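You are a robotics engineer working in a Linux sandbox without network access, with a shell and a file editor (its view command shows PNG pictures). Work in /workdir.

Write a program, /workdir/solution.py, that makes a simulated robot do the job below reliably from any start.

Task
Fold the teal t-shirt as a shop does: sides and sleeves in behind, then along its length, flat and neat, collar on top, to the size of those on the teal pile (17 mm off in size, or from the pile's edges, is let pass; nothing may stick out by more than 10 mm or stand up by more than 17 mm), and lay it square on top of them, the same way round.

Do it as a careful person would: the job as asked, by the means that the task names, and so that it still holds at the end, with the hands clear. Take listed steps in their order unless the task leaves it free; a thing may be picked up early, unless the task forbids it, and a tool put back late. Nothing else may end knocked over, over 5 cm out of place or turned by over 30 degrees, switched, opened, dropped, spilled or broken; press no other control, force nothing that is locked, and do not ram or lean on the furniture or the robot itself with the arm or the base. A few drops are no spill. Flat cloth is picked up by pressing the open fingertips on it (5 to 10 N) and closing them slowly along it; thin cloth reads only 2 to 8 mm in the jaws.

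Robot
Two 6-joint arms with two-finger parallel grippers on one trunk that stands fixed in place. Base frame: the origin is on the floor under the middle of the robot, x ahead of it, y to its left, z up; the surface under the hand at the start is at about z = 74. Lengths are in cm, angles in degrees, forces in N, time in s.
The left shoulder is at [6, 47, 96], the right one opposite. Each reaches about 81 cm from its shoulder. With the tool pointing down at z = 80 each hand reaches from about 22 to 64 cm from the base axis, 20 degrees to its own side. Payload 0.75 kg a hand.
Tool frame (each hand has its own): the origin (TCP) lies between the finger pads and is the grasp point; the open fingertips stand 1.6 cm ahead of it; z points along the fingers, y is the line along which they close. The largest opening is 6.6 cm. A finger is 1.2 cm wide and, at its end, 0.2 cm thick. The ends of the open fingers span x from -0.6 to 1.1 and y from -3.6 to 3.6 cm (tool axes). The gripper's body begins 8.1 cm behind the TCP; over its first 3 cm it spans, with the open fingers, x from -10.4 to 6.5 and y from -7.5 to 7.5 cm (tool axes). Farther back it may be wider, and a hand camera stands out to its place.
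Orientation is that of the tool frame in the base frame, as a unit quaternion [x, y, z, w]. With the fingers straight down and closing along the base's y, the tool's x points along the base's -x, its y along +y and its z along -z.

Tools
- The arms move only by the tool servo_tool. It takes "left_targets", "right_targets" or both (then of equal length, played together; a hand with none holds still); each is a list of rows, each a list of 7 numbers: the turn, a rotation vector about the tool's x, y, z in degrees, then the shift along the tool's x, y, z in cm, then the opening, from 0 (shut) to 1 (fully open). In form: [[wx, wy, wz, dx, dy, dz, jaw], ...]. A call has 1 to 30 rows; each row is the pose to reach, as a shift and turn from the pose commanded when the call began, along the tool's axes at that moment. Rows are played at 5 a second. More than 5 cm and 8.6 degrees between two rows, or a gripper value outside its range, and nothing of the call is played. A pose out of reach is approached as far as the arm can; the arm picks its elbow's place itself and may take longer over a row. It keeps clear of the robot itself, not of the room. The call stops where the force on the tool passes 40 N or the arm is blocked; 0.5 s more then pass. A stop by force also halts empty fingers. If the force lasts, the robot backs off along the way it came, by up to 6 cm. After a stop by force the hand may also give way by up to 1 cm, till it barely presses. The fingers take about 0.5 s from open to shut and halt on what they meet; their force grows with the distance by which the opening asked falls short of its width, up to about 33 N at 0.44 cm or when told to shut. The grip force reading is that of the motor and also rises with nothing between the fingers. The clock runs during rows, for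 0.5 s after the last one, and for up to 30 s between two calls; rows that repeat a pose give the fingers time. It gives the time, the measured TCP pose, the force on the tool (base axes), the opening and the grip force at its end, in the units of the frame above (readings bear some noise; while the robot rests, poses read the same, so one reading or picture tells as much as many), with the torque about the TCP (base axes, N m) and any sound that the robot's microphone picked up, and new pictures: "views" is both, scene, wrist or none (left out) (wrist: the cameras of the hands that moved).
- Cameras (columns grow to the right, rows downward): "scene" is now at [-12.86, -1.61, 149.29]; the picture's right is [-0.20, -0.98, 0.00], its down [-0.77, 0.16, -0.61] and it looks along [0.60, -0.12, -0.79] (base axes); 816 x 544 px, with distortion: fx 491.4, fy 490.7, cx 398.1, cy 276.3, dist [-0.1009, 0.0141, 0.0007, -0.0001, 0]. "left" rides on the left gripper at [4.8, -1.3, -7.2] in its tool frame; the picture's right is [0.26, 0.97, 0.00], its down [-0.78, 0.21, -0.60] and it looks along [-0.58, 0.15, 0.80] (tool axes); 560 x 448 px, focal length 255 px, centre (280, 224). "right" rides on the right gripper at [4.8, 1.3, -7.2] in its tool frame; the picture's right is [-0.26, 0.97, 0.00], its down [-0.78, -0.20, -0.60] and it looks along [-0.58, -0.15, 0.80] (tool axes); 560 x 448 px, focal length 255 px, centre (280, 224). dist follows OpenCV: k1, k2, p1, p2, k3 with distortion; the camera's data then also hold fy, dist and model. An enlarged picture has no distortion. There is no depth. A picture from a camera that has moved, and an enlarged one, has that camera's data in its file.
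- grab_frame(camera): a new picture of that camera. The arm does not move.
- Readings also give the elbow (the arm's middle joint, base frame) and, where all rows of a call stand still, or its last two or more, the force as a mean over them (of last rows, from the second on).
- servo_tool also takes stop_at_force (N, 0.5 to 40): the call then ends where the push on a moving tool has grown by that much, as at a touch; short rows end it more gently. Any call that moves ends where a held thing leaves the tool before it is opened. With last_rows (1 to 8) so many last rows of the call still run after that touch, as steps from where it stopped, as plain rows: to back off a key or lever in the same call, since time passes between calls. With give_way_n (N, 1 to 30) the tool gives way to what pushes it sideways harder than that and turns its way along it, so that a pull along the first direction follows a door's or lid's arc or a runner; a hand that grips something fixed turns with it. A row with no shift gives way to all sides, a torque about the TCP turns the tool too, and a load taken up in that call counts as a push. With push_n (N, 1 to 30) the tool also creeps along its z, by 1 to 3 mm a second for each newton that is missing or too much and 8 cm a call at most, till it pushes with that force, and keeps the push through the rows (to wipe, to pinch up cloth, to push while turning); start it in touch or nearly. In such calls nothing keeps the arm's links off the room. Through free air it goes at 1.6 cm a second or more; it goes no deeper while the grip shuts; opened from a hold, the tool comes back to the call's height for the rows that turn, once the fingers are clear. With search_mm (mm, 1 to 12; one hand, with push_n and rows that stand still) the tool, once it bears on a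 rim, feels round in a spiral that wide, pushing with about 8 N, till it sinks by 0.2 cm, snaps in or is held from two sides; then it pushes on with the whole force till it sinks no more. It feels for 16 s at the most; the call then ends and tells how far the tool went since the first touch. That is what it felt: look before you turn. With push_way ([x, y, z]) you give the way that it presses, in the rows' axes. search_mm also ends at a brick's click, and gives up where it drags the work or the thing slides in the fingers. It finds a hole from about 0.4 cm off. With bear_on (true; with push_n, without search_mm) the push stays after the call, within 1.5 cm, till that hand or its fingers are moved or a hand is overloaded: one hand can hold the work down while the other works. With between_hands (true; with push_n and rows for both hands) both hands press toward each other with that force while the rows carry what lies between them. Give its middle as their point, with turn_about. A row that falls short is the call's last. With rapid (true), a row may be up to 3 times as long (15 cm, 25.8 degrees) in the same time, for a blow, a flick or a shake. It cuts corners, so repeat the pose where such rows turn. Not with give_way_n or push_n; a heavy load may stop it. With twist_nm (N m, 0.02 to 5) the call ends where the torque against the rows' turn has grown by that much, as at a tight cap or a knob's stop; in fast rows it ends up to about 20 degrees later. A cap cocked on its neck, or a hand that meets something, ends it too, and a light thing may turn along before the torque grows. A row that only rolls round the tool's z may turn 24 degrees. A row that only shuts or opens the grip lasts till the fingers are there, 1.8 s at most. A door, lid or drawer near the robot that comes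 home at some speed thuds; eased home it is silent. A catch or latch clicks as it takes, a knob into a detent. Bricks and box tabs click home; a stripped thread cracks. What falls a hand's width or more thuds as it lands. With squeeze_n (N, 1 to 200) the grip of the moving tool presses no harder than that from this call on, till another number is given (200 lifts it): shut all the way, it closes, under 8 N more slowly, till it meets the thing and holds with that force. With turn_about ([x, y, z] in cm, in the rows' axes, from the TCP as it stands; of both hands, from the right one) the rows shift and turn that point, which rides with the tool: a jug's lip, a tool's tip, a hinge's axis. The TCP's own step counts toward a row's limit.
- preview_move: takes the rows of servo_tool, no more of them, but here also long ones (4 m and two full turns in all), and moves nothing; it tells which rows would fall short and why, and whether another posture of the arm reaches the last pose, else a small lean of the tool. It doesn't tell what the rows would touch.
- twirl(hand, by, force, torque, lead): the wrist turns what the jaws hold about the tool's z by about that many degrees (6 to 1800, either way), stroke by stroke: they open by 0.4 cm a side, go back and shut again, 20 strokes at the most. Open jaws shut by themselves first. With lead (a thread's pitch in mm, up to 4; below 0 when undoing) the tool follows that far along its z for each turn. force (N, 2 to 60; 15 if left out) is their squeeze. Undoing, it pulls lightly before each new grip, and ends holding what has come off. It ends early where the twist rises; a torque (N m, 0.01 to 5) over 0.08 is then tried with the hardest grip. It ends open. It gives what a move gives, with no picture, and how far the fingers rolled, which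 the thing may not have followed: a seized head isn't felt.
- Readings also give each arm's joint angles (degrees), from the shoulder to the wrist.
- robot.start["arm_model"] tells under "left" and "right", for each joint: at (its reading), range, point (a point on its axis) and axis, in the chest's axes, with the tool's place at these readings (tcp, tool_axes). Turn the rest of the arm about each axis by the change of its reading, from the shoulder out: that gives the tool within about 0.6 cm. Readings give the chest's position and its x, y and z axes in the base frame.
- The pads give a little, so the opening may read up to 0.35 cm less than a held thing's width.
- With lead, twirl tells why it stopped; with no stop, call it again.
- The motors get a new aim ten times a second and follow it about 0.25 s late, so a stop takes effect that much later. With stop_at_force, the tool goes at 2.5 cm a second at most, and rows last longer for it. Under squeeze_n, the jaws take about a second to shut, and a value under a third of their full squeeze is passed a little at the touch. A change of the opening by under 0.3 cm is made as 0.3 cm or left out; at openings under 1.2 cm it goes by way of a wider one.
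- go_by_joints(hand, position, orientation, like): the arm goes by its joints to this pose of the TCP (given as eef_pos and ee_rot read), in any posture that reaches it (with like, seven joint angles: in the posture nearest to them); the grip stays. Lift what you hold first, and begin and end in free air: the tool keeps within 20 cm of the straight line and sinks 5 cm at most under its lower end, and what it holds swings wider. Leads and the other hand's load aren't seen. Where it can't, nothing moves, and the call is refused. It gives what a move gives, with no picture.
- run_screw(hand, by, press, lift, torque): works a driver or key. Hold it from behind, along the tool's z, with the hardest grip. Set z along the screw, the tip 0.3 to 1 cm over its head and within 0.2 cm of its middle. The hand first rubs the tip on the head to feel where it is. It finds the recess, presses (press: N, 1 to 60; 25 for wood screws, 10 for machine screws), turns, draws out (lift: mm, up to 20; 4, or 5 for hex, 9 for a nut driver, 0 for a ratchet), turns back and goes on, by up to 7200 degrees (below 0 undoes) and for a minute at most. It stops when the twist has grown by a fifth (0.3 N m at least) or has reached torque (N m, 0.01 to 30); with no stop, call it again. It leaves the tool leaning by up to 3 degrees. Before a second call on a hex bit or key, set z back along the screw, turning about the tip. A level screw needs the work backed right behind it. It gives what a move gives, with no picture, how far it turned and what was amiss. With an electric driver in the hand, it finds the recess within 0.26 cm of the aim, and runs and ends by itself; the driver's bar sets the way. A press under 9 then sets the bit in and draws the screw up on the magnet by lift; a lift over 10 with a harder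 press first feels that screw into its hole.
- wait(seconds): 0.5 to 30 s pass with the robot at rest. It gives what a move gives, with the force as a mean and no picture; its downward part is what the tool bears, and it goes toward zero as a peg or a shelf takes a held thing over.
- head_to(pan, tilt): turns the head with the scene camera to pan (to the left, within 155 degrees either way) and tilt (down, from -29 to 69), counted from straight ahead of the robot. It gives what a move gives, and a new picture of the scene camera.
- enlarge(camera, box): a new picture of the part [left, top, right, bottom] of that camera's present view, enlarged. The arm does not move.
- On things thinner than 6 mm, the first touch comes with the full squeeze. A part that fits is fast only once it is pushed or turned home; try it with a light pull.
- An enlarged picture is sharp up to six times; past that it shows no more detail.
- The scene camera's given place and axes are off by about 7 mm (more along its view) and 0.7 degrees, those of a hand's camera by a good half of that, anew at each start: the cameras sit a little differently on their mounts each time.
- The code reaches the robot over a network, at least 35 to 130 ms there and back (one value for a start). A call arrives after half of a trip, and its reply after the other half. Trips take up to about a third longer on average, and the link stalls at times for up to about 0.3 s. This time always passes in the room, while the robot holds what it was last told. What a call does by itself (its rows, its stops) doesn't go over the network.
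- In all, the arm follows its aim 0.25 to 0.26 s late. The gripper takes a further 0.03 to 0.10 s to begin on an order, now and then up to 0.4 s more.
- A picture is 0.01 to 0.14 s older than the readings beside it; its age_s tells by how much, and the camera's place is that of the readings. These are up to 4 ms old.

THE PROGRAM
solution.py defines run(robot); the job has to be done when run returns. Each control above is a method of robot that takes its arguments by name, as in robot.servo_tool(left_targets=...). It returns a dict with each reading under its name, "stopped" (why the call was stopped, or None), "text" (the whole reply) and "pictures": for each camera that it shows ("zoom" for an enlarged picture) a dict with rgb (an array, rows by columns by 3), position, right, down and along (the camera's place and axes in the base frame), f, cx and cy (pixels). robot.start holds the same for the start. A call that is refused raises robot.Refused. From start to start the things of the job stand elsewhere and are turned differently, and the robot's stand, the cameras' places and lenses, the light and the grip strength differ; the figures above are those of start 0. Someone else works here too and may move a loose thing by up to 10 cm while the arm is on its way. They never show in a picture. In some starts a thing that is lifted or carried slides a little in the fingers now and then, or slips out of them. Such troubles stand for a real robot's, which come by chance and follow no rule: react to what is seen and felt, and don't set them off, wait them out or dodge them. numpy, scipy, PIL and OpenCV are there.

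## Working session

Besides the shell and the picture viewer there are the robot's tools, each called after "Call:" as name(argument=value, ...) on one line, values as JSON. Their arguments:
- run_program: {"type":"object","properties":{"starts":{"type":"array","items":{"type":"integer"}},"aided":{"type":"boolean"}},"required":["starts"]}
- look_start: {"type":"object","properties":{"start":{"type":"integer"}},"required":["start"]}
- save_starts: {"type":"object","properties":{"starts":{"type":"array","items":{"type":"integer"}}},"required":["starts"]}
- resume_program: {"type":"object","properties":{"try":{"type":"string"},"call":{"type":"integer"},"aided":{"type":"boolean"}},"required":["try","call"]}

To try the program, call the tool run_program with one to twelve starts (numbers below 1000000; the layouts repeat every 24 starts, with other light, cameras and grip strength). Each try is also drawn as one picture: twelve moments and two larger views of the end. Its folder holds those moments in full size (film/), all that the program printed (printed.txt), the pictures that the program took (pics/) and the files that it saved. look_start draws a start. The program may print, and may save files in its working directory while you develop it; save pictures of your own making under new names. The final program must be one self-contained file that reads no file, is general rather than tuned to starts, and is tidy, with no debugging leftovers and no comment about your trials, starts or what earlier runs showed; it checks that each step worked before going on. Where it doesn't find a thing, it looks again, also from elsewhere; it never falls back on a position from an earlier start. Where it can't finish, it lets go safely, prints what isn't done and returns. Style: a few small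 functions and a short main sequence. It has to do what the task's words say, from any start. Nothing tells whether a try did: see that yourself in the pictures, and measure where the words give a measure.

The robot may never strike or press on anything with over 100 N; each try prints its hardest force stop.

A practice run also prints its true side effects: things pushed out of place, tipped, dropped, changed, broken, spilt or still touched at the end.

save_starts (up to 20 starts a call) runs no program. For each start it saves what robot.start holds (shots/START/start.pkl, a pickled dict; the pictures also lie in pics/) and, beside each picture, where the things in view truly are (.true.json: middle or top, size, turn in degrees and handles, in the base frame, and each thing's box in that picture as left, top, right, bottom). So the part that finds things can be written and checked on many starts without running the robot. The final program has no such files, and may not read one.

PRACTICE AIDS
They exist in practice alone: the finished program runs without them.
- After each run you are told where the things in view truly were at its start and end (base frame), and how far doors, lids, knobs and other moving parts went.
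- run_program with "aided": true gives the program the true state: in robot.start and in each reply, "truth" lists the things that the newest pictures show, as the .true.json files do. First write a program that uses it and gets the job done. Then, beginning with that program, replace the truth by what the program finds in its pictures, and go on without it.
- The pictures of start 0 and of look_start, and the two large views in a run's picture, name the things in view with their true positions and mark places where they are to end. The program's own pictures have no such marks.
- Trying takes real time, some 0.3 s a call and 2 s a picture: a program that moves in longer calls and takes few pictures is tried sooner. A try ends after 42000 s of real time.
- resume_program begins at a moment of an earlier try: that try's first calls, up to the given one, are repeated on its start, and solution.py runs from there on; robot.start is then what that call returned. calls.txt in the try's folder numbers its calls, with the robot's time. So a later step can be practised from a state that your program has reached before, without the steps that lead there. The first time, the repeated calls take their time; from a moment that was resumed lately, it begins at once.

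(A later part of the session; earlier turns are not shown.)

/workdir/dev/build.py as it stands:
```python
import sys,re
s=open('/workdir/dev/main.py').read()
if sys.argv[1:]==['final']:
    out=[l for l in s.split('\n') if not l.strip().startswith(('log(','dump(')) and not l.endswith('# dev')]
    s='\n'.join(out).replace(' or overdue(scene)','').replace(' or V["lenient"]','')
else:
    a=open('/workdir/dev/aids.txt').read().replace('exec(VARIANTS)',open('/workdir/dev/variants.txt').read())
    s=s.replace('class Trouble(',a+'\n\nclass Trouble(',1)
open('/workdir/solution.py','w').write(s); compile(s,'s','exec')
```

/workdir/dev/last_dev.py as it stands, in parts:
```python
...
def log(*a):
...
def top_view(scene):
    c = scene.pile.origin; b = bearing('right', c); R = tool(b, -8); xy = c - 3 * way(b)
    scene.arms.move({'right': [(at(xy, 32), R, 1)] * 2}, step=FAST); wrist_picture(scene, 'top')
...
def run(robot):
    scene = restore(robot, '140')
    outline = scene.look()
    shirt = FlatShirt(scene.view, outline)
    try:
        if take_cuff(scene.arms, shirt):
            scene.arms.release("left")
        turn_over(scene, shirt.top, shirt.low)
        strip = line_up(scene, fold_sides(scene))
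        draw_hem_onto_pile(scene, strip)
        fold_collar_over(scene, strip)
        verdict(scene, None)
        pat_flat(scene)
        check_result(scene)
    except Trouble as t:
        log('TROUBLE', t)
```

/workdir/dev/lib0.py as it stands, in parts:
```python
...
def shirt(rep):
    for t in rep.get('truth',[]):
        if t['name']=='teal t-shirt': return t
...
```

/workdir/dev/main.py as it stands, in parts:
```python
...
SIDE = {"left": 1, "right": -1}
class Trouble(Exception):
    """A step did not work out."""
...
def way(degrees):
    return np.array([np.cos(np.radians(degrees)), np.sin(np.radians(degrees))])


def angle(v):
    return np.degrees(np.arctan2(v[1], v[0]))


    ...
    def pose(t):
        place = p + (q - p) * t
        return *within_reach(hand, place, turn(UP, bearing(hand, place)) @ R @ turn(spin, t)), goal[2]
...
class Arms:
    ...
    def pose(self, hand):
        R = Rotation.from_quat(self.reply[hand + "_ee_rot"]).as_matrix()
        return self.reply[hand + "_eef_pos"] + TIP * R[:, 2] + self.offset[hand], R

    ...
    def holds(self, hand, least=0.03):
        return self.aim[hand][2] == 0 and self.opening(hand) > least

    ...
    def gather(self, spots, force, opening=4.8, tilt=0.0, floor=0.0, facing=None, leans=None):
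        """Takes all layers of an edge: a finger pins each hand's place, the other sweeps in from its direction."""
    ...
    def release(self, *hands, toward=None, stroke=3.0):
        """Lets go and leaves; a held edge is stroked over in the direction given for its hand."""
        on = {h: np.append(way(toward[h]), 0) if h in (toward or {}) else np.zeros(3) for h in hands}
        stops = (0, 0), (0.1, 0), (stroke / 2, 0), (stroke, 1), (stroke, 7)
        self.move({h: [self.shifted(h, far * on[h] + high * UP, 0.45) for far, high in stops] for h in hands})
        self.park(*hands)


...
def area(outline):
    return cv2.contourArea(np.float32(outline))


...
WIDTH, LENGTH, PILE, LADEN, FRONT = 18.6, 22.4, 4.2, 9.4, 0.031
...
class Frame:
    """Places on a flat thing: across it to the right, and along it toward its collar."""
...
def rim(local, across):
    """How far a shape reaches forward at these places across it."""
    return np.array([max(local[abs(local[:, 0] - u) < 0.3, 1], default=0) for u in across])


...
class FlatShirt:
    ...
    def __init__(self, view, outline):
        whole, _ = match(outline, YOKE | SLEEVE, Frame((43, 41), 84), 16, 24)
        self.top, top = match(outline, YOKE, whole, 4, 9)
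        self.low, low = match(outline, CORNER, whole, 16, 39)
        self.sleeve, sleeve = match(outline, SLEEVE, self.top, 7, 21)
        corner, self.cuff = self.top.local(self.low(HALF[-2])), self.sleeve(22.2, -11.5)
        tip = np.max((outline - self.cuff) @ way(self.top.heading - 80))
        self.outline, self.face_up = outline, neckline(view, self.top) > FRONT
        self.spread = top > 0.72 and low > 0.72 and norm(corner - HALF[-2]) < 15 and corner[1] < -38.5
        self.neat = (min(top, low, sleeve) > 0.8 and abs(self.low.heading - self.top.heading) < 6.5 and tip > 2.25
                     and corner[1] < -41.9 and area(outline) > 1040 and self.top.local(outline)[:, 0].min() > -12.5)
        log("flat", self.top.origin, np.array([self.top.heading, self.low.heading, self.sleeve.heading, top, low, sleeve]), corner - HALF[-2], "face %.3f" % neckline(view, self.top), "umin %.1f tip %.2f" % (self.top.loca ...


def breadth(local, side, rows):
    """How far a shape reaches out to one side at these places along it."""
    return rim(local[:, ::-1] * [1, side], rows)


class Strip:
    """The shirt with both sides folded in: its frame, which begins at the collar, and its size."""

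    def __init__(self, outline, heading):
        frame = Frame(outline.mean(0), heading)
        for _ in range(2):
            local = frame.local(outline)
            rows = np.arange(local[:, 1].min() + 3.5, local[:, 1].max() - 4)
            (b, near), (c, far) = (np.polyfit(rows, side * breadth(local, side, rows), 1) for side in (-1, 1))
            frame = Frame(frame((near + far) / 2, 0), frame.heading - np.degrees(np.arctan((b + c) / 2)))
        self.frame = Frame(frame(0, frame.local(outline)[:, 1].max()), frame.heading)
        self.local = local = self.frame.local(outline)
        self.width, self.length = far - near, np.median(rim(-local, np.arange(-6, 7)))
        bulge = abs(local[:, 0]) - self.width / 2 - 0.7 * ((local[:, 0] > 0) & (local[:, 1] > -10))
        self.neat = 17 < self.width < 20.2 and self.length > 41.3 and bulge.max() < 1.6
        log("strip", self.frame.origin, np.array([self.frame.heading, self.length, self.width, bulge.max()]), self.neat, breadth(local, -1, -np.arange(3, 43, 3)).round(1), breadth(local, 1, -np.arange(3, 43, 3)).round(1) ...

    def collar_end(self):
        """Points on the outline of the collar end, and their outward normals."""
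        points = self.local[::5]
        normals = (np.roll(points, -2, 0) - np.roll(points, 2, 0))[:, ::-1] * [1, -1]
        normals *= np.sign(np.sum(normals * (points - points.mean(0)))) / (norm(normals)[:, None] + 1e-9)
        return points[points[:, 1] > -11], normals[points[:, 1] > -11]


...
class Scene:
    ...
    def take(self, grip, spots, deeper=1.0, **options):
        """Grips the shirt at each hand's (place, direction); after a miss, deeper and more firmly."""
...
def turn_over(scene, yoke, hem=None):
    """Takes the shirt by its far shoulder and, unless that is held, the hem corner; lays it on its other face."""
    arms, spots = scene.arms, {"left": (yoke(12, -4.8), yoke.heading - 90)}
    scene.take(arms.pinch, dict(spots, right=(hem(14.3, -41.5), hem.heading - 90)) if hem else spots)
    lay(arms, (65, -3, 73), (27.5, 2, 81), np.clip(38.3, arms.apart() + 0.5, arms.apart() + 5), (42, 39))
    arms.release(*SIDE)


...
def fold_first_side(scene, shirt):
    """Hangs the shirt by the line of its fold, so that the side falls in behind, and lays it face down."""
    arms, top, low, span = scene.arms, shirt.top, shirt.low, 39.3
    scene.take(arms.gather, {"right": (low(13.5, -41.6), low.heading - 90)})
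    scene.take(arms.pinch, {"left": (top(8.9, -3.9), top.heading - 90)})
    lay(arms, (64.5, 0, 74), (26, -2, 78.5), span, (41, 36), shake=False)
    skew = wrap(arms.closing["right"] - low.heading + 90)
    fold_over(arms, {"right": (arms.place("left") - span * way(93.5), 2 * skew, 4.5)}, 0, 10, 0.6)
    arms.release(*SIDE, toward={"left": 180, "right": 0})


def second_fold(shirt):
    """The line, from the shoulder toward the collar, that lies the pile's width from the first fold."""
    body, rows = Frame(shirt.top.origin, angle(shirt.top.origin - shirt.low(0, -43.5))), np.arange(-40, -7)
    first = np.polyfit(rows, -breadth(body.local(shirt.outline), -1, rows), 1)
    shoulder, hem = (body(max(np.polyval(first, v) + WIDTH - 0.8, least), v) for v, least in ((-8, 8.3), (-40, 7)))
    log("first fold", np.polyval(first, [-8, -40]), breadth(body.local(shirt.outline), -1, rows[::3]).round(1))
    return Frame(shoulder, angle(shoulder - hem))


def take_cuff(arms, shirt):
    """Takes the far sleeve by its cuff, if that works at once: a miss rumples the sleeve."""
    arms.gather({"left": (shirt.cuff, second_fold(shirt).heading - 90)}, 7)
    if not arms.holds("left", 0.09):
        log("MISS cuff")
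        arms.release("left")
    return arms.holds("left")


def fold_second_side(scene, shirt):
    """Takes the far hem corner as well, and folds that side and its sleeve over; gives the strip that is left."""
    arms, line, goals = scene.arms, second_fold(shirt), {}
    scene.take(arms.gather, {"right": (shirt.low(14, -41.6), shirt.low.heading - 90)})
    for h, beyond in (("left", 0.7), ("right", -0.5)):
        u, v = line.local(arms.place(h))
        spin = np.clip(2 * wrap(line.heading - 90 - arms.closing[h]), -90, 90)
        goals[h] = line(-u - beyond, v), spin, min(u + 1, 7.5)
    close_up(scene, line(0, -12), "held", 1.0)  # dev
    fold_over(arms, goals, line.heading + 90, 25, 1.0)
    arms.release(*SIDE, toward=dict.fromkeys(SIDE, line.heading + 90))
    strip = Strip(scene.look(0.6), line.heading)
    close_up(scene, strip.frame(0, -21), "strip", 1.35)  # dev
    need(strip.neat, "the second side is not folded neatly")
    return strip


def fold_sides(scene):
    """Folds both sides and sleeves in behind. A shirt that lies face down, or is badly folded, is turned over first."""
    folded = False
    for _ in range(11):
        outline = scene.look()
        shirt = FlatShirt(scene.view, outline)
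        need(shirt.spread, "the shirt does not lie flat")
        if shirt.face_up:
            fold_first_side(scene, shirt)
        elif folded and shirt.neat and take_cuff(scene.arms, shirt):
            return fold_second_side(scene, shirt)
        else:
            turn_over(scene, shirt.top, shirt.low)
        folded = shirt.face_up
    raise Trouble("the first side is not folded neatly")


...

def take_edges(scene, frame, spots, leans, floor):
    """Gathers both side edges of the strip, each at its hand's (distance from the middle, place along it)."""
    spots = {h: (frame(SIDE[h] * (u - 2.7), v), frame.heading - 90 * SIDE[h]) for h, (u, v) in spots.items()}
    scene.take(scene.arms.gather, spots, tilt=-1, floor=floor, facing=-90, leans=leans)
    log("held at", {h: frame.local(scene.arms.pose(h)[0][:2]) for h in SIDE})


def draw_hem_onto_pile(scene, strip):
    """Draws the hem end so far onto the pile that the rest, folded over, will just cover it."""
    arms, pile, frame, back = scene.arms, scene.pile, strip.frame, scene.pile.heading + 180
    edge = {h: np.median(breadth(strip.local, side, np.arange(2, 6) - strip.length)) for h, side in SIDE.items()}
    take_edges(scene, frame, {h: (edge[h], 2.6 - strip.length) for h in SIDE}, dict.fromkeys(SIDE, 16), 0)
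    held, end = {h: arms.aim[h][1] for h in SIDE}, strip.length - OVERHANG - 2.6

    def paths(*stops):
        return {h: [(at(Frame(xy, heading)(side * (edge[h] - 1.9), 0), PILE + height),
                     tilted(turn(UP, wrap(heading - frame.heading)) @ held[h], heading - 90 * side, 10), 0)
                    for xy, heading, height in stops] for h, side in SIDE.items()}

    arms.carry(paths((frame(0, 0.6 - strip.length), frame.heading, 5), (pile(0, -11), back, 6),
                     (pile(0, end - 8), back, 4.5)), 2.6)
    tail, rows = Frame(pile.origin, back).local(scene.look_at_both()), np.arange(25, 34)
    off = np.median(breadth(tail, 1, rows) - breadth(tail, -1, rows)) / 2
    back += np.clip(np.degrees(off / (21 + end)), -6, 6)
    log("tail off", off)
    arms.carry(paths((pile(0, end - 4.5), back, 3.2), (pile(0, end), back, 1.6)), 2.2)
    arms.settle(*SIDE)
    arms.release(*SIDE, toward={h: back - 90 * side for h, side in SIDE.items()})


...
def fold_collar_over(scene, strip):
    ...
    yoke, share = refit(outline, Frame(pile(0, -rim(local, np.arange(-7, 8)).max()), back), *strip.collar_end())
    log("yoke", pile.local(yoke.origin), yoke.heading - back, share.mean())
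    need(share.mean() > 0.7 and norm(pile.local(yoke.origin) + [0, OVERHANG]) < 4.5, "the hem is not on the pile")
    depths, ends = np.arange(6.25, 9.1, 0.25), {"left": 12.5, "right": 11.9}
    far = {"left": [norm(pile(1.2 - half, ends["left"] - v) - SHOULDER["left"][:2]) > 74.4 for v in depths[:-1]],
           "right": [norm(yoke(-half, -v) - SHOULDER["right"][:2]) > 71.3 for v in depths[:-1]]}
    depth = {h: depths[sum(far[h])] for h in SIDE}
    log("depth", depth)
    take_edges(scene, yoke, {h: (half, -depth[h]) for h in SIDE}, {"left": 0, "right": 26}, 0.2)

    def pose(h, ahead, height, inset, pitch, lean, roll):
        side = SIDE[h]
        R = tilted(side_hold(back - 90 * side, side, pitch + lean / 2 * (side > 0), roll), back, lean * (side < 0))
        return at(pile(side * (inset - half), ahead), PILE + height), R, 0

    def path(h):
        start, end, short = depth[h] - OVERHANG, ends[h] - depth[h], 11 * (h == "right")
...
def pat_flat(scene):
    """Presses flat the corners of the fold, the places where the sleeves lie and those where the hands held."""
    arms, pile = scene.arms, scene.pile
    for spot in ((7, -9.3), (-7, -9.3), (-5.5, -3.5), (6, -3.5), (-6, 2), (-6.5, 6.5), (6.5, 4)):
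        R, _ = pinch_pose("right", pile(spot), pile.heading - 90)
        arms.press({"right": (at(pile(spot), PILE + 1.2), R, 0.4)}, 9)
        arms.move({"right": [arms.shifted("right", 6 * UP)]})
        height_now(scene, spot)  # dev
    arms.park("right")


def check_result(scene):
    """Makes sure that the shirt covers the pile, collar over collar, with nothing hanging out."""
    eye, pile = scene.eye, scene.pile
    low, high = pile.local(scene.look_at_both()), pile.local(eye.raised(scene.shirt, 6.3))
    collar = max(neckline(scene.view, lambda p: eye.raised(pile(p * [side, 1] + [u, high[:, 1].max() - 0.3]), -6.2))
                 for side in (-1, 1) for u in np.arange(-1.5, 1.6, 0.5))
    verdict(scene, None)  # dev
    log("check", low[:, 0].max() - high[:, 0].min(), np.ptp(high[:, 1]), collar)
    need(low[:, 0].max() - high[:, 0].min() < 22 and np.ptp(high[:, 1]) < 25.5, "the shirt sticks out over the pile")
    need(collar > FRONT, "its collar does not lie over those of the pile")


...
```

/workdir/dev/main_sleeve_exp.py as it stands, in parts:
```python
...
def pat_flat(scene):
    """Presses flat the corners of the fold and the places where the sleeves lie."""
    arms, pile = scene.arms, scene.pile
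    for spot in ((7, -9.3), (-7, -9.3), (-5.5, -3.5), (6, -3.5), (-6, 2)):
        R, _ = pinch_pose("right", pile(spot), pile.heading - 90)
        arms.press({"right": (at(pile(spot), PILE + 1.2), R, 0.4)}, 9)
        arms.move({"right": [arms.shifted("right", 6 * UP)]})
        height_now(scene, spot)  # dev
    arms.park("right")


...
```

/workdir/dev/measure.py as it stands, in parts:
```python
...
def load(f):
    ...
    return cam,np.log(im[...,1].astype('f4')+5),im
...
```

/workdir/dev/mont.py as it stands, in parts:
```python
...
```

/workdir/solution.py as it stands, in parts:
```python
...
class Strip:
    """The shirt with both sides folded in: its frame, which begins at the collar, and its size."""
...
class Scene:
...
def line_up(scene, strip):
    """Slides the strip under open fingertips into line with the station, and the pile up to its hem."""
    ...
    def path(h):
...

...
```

```bash
cd /workdir; python3 - <<'E'
s=open('dev/main.py').read()
def rep(a,b):
    global s
    assert s.count(a)==1,(s.count(a),a)
    s=s.replace(a,b)
a=s.index('def second_fold'); b=s.index('    for h, beyond in (("left", 0.7)')
s=s[:a]+'''def second_fold(shirt):
    """The line of the second fold. It makes the strip narrowest at the shoulders, which spread when they are carried."""
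    body, rows = Frame(shirt.top.origin, angle(shirt.top.origin - shirt.low(0, -43.5))), np.arange(-40, -7)
    first = np.polyfit(rows, -breadth(body.local(shirt.outline), -1, rows), 1)
    shoulder, hem = (body(max(np.polyval(first, v) + WIDTH - less, 7), v) for v, less in ((-8, 2.5), (-40, 1.3)))
    log("first fold", np.polyval(first, [-8, -40]), breadth(body.local(shirt.outline), -1, rows[::3]).round(1))
    return Frame(shoulder, angle(shoulder - hem))


def take_second_side(arms, shirt):
    """Takes the far hem corner and cuff, and tells whether it did. There is one try, as a miss rumples the sleeve."""
    arms.gather({"right": (shirt.low(14, -41.6), shirt.low.heading - 90),
                 "left": (shirt.cuff, second_fold(shirt).heading - 90)}, 7)
    if not all(arms.holds(h, 0.09) for h in SIDE):
        log("MISS cuff")
        arms.release("left")
    return arms.holds("left")


def fold_second_side(scene, shirt):
    """Folds the held side and its sleeve over, and gives the strip that is left."""
    arms, line, goals = scene.arms, second_fold(shirt), {}
'''+s[b:]
rep('take_cuff(scene.arms, shirt)','take_second_side(scene.arms, shirt)')
rep('''    scene.take(arms.pinch, dict(spots, right=(hem(14.3, -41.5), hem.heading - 90)) if hem else spots)
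''','''    if hem and not arms.holds("right", 0.09):
        spots["right"] = hem(14.3, -41.5), hem.heading - 90
    scene.take(arms.pinch, spots)
''')
rep('top(8.9, -3.9)','top(8, -3.9)')
rep('span * way(93.5)','span * way(94.2)')
rep('area(outline) > 1040 and self.top.local(outline)[:, 0].min() > -12.5','area(outline) > 1010 and self.top.local(outline)[:, 0].min() > -11.8')
a=s.index('class Strip'); b=s.index('        log("strip"')
s=s[:a]+'''class Strip:
    """The shirt with both sides folded in: its frame, which begins at the collar, its length and its shoulder width."""

    def __init__(self, outline, heading):
        frame = Frame(outline.mean(0), heading)
        for _ in range(2):
            local = frame.local(outline)
            rows = np.arange(local[:, 1].min() + 3.5, local[:, 1].max() - 4)
            near, far = (np.polyfit(rows, side * breadth(local, side, rows), 1) for side in (-1, 1))
            slope, middle = (near + far) / 2
            frame = Frame(frame(middle, 0), frame.heading - np.degrees(np.arctan(slope)))
        top = frame.local(outline)[:, 1].max()
        self.frame = Frame(frame(0, top), frame.heading)
        self.local = local = self.frame.local(outline)
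        self.width, self.length = np.polyval(far - near, top - 7), np.median(rim(-local, np.arange(-6, 7)))
        widths = np.polyval(far - near, top + local[:, 1])
        bulge = abs(local[:, 0]) - widths / 2 - 0.7 * ((local[:, 0] > 0) & (local[:, 1] > -10))
        self.neat = 15.3 < self.width < 18.6 and widths.max() < 20.5 and self.length > 41.3 and bulge.max() < 1.6
'''+s[b:]
a=s.index('def take_edges'); b=s.index('def draw_hem_onto_pile')
s=s[:a]+'''def take_edges(scene, frame, spots, leans, floor, least=0.09):
    """Gathers both side edges of the strip, each at its hand's (distance from the middle, place along it).

    If the left hand holds less than the least thickness, it tries again with its sweeping finger lower."""
    arms = scene.arms
    spots = {h: (frame(SIDE[h] * (u - 2.7), v), frame.heading - 90 * SIDE[h]) for h, (u, v) in spots.items()}
    for tilt in (-1, 2, 5):
        scene.take(arms.gather, spots, tilt=tilt, floor=floor, facing=-90, leans=leans)
        log("held at", {h: frame.local(scene.arms.pose(h)[0][:2]) for h in SIDE})
        if arms.holds("left", least):
            return
        arms.release("left", toward={"left": frame.heading - 90})
        spots = {"left": spots["left"]}
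    raise Trouble("the fingers get only the sleeve")


'''+s[b:]
rep('{"left": 0, "right": 26}, 0.2)','{"left": 0, "right": 26}, 0.2, least=0.26)')
rep('((7, -9.3), (-7, -9.3), (-5.5, -3.5), (6, -3.5), (-6, 2), (-6.5, 6.5), (6.5, 4))','((6.6, -9.3), (-6.6, -9.3), (-5, -3.5), (5.5, -3.5), (-5.5, 2), (5.5, 2))')
rep('"""Presses flat the corners of the fold, the places where the sleeves lie and those where the hands held."""','"""Presses flat the corners of the fold and the places where the sleeves lie."""')
open('dev/main.py','w').write(s)
t=open('dev/t_loop.txt').read()
t=t.replace('if take_cuff(','if take_second_side(').replace("        check_result(scene)\n","        check_result(scene)\n        top_view(scene)\n")
open('dev/t_loop.txt','w').write(t)
E
python3 dev/build.py; cat dev/dry.py | head -60; grep -n "def fold_second_side" -A16 dev/main.py
```

```text
import sys,os,numpy as np,pickle,re,inspect,cv2,glob
n=int(sys.argv[1]); os.makedirs(f'/workdir/tmp/dry_start{n}',exist_ok=True); os.chdir(f'/workdir/tmp/dry_start{n}'); sys.path[:0]=['/workdir','/workdir/dev']
import solution as S,fake
from solution import *
S.find_fingers=lambda p,t,R: (1,*project(p,t)); S.close_up=lambda *a:0; S.dump=lambda t,*a:t
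SRC=sys.argv[3] if len(sys.argv)>3 else '015_start50'
def ld(k): f=glob.glob(f'/workdir/runs/{SRC}/??_{k}.pkl')[0]; return cv2.imread(f[:-3]+'png')[...,::-1],pickle.load(open(f,'rb'))[0]
FOLDED=np.array([(0,-1.15),(2.8,-.75),(4.95,0),(5.8,-.9),(8.85,-1.9),(9,-21.8),(0,-21.8)]); CAM=np.array([-12.,0,149])
r=fake.Fake(n%24); W={'pile':Frame((54.7,-14.6),-28) if n%2 else Frame((41.6,-35),20),'flat':0,'spread':0,'top':4.2}
rng=np.random.default_rng(n); push=S.slide
def slide(a,s,e):
    F=push(a,s,e); W['pile']=Frame(F.origin+rng.normal(0,.4,2),s.heading+(F.heading-s.heading)*.87+rng.normal(0,1)); return F
S.slide=slide; pp=S.push_pile
def push2(a,p,q):
    F=pp(a,p,q); W['pile']=Frame(F.origin+rng.normal(0,.6,2),F.heading+rng.normal(0,2)); return F
S.push_pile=push2
def views(eye):
    st=[f.function for f in inspect.stack()]; im=np.full((740,1360,3),180,'u1'); src=None; F=None
    if '__init__' in st: k='start'
    elif 'take_sleeve' in st: k='cigar' if W.get('cig') else 'start'; W['cig']=1
    elif 'take_other_end' in st: k='held'
    elif 'lay_slantwise' in st: k='diag'
    elif 'fold_sides' in st: k=['flip','oneside','strip'][min(W['flat'],2)]; W['flat']+=1
    else: k='strip'
    v,o=ld(k)
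    if k=='strip' and 'fold_sides' not in st:
        s=Strip(o,85); P=W['pile']; F=Frame(STATION(.3,-17-s.length),90)
        if 'draw_hem_onto_pile' in st: F=Frame(P(0,-45),P.heading+180)
        if 'fold_collar_over' in st: F=Frame(P(0,-S.OVERHANG),P.heading+180)
        o=F(s.local)
        if 'line_up' in st or 'draw_hem_onto_pile' in st or 'fold_collar_over' in st: im[filled(o)]=(40,130,125)
        else: W['top']=7.5
    else: m=filled(o,.5); im[m]=v[m]
    for z in np.linspace(0,W['top'],8):
        p=W['pile'](.94*(along(FOLDED,.2)[0]+[0,10.9])); im[filled(CAM[:2]+(p-CAM[:2])*74.7/(75-z))]=(40,130,125)
    eye.reply={}; yield im
S.Eye.views=views
def hook(name,top):
    f=getattr(S,name)
    def g(*a): r.box=W['pile']; r.top=top; f(*a); r.box=None
    setattr(S,name,g)
hook('draw_hem_onto_pile',4.5); hook('fold_collar_over',6.3); hook('pat_flat',6.3); S.height_now=lambda *a:0; S.check_result=lambda *a:0
for h in SHOULDER: r.r[h+'_ft_force']=[0,0,9]
S.PATIENCE=300; S.run(r); print('time',r.r['time'])
if not hasattr(S,'log'): sys.exit()
L=open('log.txt').read().split('\n'); k=[i for i,l in enumerate(L) if sys.argv[2] in l][0]
print('\n'.join(re.sub(r' e\[.*?\]| [FT]\[.*?\]| g\d+','',l)[:170] for l in L[k:] if 'pile?' not in l))
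992:def fold_second_side(scene, shirt):
993-    """Folds the held side and its sleeve over, and gives the strip that is left."""
994-    arms, line, goals = scene.arms, second_fold(shirt), {}
995-    for h, beyond in (("left", 0.7), ("right", -0.5)):
996-        u, v = line.local(arms.place(h))
997-        spin = np.clip(2 * wrap(line.heading - 90 - arms.closing[h]), -90, 90)
998-        goals[h] = line(-u - beyond, v), spin, min(u + 1, 7.5)
999-    close_up(scene, line(0, -12), "held", 1.0)  # dev
1000-    fold_over(arms, goals, line.heading + 90, 25, 1.0)
1001-    arms.release(*SIDE, toward=dict.fromkeys(SIDE, line.heading + 90))
1002-    strip = Strip(scene.look(0.6), line.heading)
1003-    close_up(scene, strip.frame(0, -21), "strip", 1.35)  # dev
1004-    need(strip.neat, "the second side is not folded neatly")
1005-    return strip
1006-
1007-
1008-def fold_sides(scene):
```

```bash
cd /workdir; python3 - <<'E'
import sys,pickle,glob,numpy as np,os
os.chdir('/workdir/tmp'); sys.path.insert(0,'/workdir')
import solution as S
S.log=lambda *a:0
for f in sorted(glob.glob('/workdir/runs/035_start1*/*line_up.pkl'))+glob.glob('/workdir/runs/046*/*line_up.pkl'):
    s=S.Strip(pickle.load(open(f,'rb'))[0],90); print(f[14:27],round(s.width,1),round(s.length,1),s.neat)
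E
timeout 250 python3 dev/dry.py 3 flat 2>&1 | tail -30 | cut -c1-160; python3 dev/build.py; cat dev/t_loop.txt >> solution.py; python3 -c "compile(open('solution.py').read(),'s','exec')"
```

```text
035_start108/ 18.0 43.7 True
035_start109/ 18.5 43.7 True
035_start110/ 18.8 44.5 False
035_start111/ 17.6 43.9 True
035_start112/ 18.0 42.9 True
035_start113/ 18.0 43.6 True
035_start115/ 17.8 44.5 True
046_start140/ 18.1 43.5 True
[9|290] span 38.3 35.34610967550274
  t=293.9 | l [76.2 33.6 42. ] lean68 o0.30 | r [65. -3. 42.] lean76 o0.30 
  t=296.2 | l [76.2 33.6 42. ] lean68 o0.30 | r [65. -3. 42.] lean76 o0.30 
  t=300.3 | l [33.5 39.8  1.5] lean13 o0.30 | r [27.5  2.   1.5] lean7 o0.30 
  t=302.0 | l [33.5 39.8  8.5] lean13 o2.97 | r [27.5  2.   8.5] lean7 o2.97 
  t=305.5 | l [24. 64. 38.] lean0 o6.60 | r [ 24. -64.  38.] lean0 o6.60 
[9|306] look fold_sides area 826 top_z None
[10|306] flat [30.63 42.7 ] [104.01  84.82 101.67   0.6    1.     0.8 ] [-10.69  -3.14] face 0.039 umin -12.0 tip 1.54 False False
[10|306] TROUBLE the shirt does not lie flat
  t=307.4 | r [ 40.3 -25.1  32. ] lean8 o6.60 
  t=309.3 | r [ 24. -64.  38.] lean0 o6.60 
[10|309] strip [41.64 43.8 ] [84.82 44.35 19.76  0.31] False [9.  9.5 9.7 9.9 9.8 9.8 9.9 9.9 9.8 9.7 9.5 9.2 9.1 9.1] [ 8.8 10.7  9.9  9.3  9.5  9.6  9.6  9.5 
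[10|309] pile [ 44.38 -24.26] -88.9 off [10.7   9.77] 60.9
  t=311.4 | r [ 40.2 -21.2  12.2] lean0 o6.60 
  t=312.5 | r [ 40.2 -21.2   6. ] lean0 o6.60 
  t=313.4 | r [ 40.2 -21.2   3.7] lean0 o6.60 
  t=314.7 | r [ 38.1 -21.9   3.6] lean0 o6.60 
  t=316.0 | r [ 38.4 -24.7   3.6] lean0 o6.60 
  t=317.3 | r [ 41.9 -26.9   3.6] lean0 o6.60 
  t=318.6 | r [ 46.9 -26.6   3.5] lean0 o6.60 
  t=319.9 | r [ 50.8 -23.4   3.5] lean0 o6.60 
  t=321.2 | r [ 52.1 -19.4   3.4] lean0 o6.60 
  t=322.5 | r [ 51.  -17.1   3.3] lean0 o6.60 
  t=323.6 | r [ 51.  -17.1  10.3] lean0 o6.60 
  t=325.9 | r [ 24. -64.  38.] lean0 o6.60 
[10|326] strip [41.64 43.8 ] [84.82 44.35 19.76  0.31] False [9.  9.5 9.7 9.9 9.8 9.8 9.9 9.9 9.8 9.7 9.5 9.2 9.1 9.1] [ 8.8 10.7  9.9  9.3  9.5  9.6  9.6  9.5 
[10|326] pile [ 57.46 -14.7 ] -28.1 off [-2.38  0.21] 0.2
  t=328.0 | r [ 54.9 -16.3  32. ] lean21 o6.60 
  t=330.1 | r [ 24. -64.  38.] lean0 o6.60 
```

```bash
cd /workdir; python3 dev/build.py; sed -e "s/^S.PATIENCE=300; S.run(r)/fi=S.FlatShirt.__init__; si=S.Strip.__init__\ndef f2(s,*a): fi(s,*a); s.neat=s.spread=True; s.face_up=W['flat']==1\ndef s2(s,*a): si(s,*a); s.neat=True\nS.FlatShirt.__init__=f2; S.Strip.__init__=s2\nS.PATIENCE=300; S.run(r)/" dev/dry.py > dev/dry7.py; timeout 250 python3 dev/dry7.py 3 flat 2>&1 | grep -v "^  t=" | cut -c1-160; python3 dev/build.py; cat dev/t_loop.txt >> solution.py; python3 -c "compile(open('solution.py').read(),'s','exec')"
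```

```text
The shirt lies folded on the pile.
time 276.00000000000006
[2|117] flat [44.01 42.44] [81.1  79.75 79.44  1.    1.    1.  ] [-1.53 -0.61] face 0.074 umin -13.0 tip 3.06 True False
[3|130] span 39.3 38.45689786179055
[3|145] look fold_sides area 1134 top_z None
[3|145] flat [39.97 43.89] [88.34 92.64 86.85  0.98  0.95  1.  ] [ 0.32 -0.04] face 0.010 umin -9.3 tip 2.40 True True
[3|145] first fold [-8.96 -9.54] [9.2 9.3 9.4 9.5 9.5 9.4 9.4 9.3 9.1 8.9 8.8]
[4|152] first fold [-8.96 -9.54] [9.2 9.3 9.4 9.5 9.5 9.4 9.4 9.3 9.1 8.9 8.8]
[4|161] look fold_second_side area 826 top_z None
[4|161] strip [41.63 43.81] [84.83 44.35 19.76  0.3 ] False [9.  9.5 9.7 9.9 9.8 9.8 9.9 9.9 9.8 9.7 9.5 9.2 9.1 9.1] [ 8.9 10.7  9.9  9.3  9.5  9.6  9.6  9.5  
[4|172] strip [41.64 43.8 ] [84.82 44.35 19.76  0.31] False [9.  9.5 9.7 9.9 9.8 9.8 9.9 9.9 9.8 9.7 9.5 9.2 9.1 9.1] [ 8.8 10.7  9.9  9.3  9.5  9.6  9.6  9.5  
[4|172] look line_up area 819 top_z None
[4|172] strip [37.26 51.89] [89.94 44.13 19.64  0.32] False [8.9 9.4 9.7 9.9 9.8 9.8 9.8 9.9 9.8 9.6 9.4 9.2 9.1 9. ] [ 8.9 10.6  9.8  9.2  9.4  9.5  9.5  9.4  
[4|172] strip [41.64 43.8 ] [84.82 44.35 19.76  0.31] False [9.  9.5 9.7 9.9 9.8 9.8 9.9 9.9 9.8 9.7 9.5 9.2 9.1 9.1] [ 8.8 10.7  9.9  9.3  9.5  9.6  9.6  9.5  
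[4|172] pile [ 42.83 -23.44] -88.6 off [-4.03 14.24] -0.4
[5|182] strip [41.64 43.8 ] [84.82 44.35 19.76  0.31] False [9.  9.5 9.7 9.9 9.8 9.8 9.9 9.9 9.8 9.7 9.5 9.2 9.1 9.1] [ 8.8 10.7  9.9  9.3  9.5  9.6  9.6  9.5  
[5|182] pile [38.75 -9.33] -88.8 off [0.05 0.13] -0.2
[5|190] held at {'left': array([  6.59, -41.53]), 'right': array([ -6.33, -41.53])}
[5|192] strip [41.64 43.8 ] [84.82 44.35 19.76  0.31] False [9.  9.5 9.7 9.9 9.8 9.8 9.9 9.9 9.8 9.7 9.5 9.2 9.1 9.1] [ 8.8 10.7  9.9  9.3  9.5  9.6  9.6  9.5  
[5|192] look draw_hem_onto_pile area 1061 top_z None
[5|192] tail off -0.6196806863649593
[5|199] strip [41.64 43.8 ] [84.82 44.35 19.76  0.31] False [9.  9.5 9.7 9.9 9.8 9.8 9.9 9.9 9.8 9.7 9.5 9.2 9.1 9.1] [ 8.8 10.7  9.9  9.3  9.5  9.6  9.6  9.5  
[5|199] look fold_collar_over area 907 top_z None
[5|199] yoke [  0.39 -36.56] -0.2957362438972666 1.0
[5|199] depth {'left': np.float64(7.0), 'right': np.float64(6.5)}
[5|207] held at {'left': array([ 6.97, -7.  ]), 'right': array([-6.97, -6.5 ])}
[6|252] strip [41.64 43.8 ] [84.82 44.35 19.76  0.31] False [9.  9.5 9.7 9.9 9.8 9.8 9.9 9.9 9.8 9.7 9.5 9.2 9.1 9.1] [ 8.8 10.7  9.9  9.3  9.5  9.6  9.6  9.5  
[6|252] pile [38.34 -9.48] -88.8 off 6.24 [ 1.   0.  15.   1.1]
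[6|263] expect [ 40.79 -24.28] -72.3
[6|263] strip [41.64 43.8 ] [84.82 44.35 19.76  0.31] False [9.  9.5 9.7 9.9 9.8 9.8 9.9 9.9 9.8 9.7 9.5 9.2 9.1 9.1] [ 8.8 10.7  9.9  9.3  9.5  9.6  9.6  9.5  
[7|263] pile [ 39.51 -24.52] -74.1 off 6.61 [-1.  90.  18.   2.2]
[7|272] expect [ 54.14 -14.03] -34.5
[7|272] strip [41.64 43.8 ] [84.82 44.35 19.76  0.31] False [9.  9.5 9.7 9.9 9.8 9.8 9.9 9.9 9.8 9.7 9.5 9.2 9.1 9.1] [ 8.8 10.7  9.9  9.3  9.5  9.6  9.6  9.5  
[7|272] pile [ 56.   -13.67] -35.1 off 0.44 None
```

Call:
resume_program(try="037_start140", call=150, aided=true)

```text
start 140: the program ran to its end; ended at 517 s after 106 calls; force stops 0; side effects: te pile was pushed out of place; picture: runs/047_start140/film.png
truly, at the start (base frame, cm): teal t-shirt middle [46.8, -10.6, 76.2], its own corners (two of the hem, then the upper outer ends) [[41.9, -13.3, 74.3], [47.2, -10.0, 74.2], [50.5, -16.6, 74.1], [41.7, 0.6, 74.1]], the middle of its top edge [51.2, -6.8, 74.2], 22% lying open; folded teal t-shirt middle [41.0, -39.8, 77.1], turned -89.0 degrees; folded teal t-shirt middle [42.0, -39.4, 75.0], turned -91.0 degrees
truly, at the end (base frame, cm): teal t-shirt middle [41.9, 18.7, 74.8], its own corners (two of the hem, then the upper outer ends) [[31.4, -1.0, 74.5], [45.0, -2.3, 74.2], [52.7, 24.9, 74.1], [44.4, 27.7, 75.5]], the middle of its top edge [39.9, 36.6, 74.2], 67% lying open; brown carton right bottom flap middle [27.8, 85.0, 74.5], turned to -0.0 degrees (shut 90.0, open 0.0); brown carton back bottom flap middle [27.4, 88.0, 75.1], turned to 0.0 degrees (shut 90.0, open 0.0)
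truly, parts that move: brown carton right bottom flap turns from 90 (shut) to 0 (open) degrees: -0 at the start, -0 to -0 on the way, -0 at the end; brown carton back bottom flap turns from 90 (shut) to 0 (open) degrees: 0 at the start, 0 to 0 on the way, 0 at the end
```

```bash
cd /workdir; cp dev/final_037.py solution.py; grep -v "^  t=" runs/047_start140/log.txt | grep -v "pile?" | cut -c1-230; python3 dev/mont.py 3 640 runs/047_start140/[0-9]*.png
```

```text
[10|0] look 01_run area 1179 top_z 76.8
[10|0] flat [41.44 39.32] [89.99 91.54 97.94  1.    1.    0.97] [-0.2  -0.38] face 0.015 umin -10.7 tip 2.19 True False
[10|0] first fold [ -9.96 -10.74] [10.6 10.6 10.5 10.5 10.5 10.5 10.5 10.6 10.2 10.   9.8]
[101|291] MISS cuff
[345|308] span 38.3 37.27900108944623
[563|324] look 02_fold_sides area 1267 top_z 76.6
[563|324] flat [44.48 43.42] [87.06 84.56 79.02  0.86  1.    1.  ] [-2.35 -0.5 ] face 0.074 umin -15.7 tip 2.66 True False
[881|345] span 39.3 38.21392862653943
[1127|361] look 03_fold_sides area 1079 top_z 77.2
[1128|361] flat [40.7  39.39] [86.84 89.86 84.41  0.93  0.97  1.  ] [1.16 0.87] face 0.013 umin -8.7 tip 2.24 True False
[1291|375] span 38.3 36.09377440263181
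[1486|391] look 04_fold_sides area 1285 top_z 76.6
[1486|391] flat [45.7  42.71] [83.66 85.61 70.55  0.95  1.    0.97] [-1.42  1.07] face 0.071 umin -16.7 tip 2.57 True False
[1717|412] span 39.3 36.94872623412143
[1927|428] look 05_fold_sides area 982 top_z 77.1
[1927|428] flat [39.56 39.06] [88.61 92.05 89.04  0.95  1.    1.  ] [0.22 1.31] face 0.010 umin -7.7 tip 2.48 True False
[1987|437] span 38.3 35.592462849642
[2178|453] look 06_fold_sides area 1246 top_z 77.2
[2179|453] flat [44.57 42.14] [78.05 90.06 71.43  0.76  1.    1.  ] [2.73 3.74] face 0.067 umin -13.6 tip 2.67 True False
[2409|474] span 39.3 35.47181226026224
[2635|491] look 07_fold_sides area 941 top_z 77.6
[2635|491] flat [39.59 40.84] [ 86.66 103.48  87.22   0.88   1.     0.8 ] [2.78 4.59] face 0.013 umin -8.0 tip 2.01 True False
[2714|500] span 38.09451077696042 33.09451077696042
[2894|516] look 08_fold_sides area 1009 top_z 77.4
[2894|516] flat [49.8  37.89] [42.97 86.65 24.89  0.67  0.5   0.5 ] [10.59 13.09] face 0.032 umin -8.1 tip 7.52 False False
[2894|516] TROUBLE the shirt does not lie flat
```

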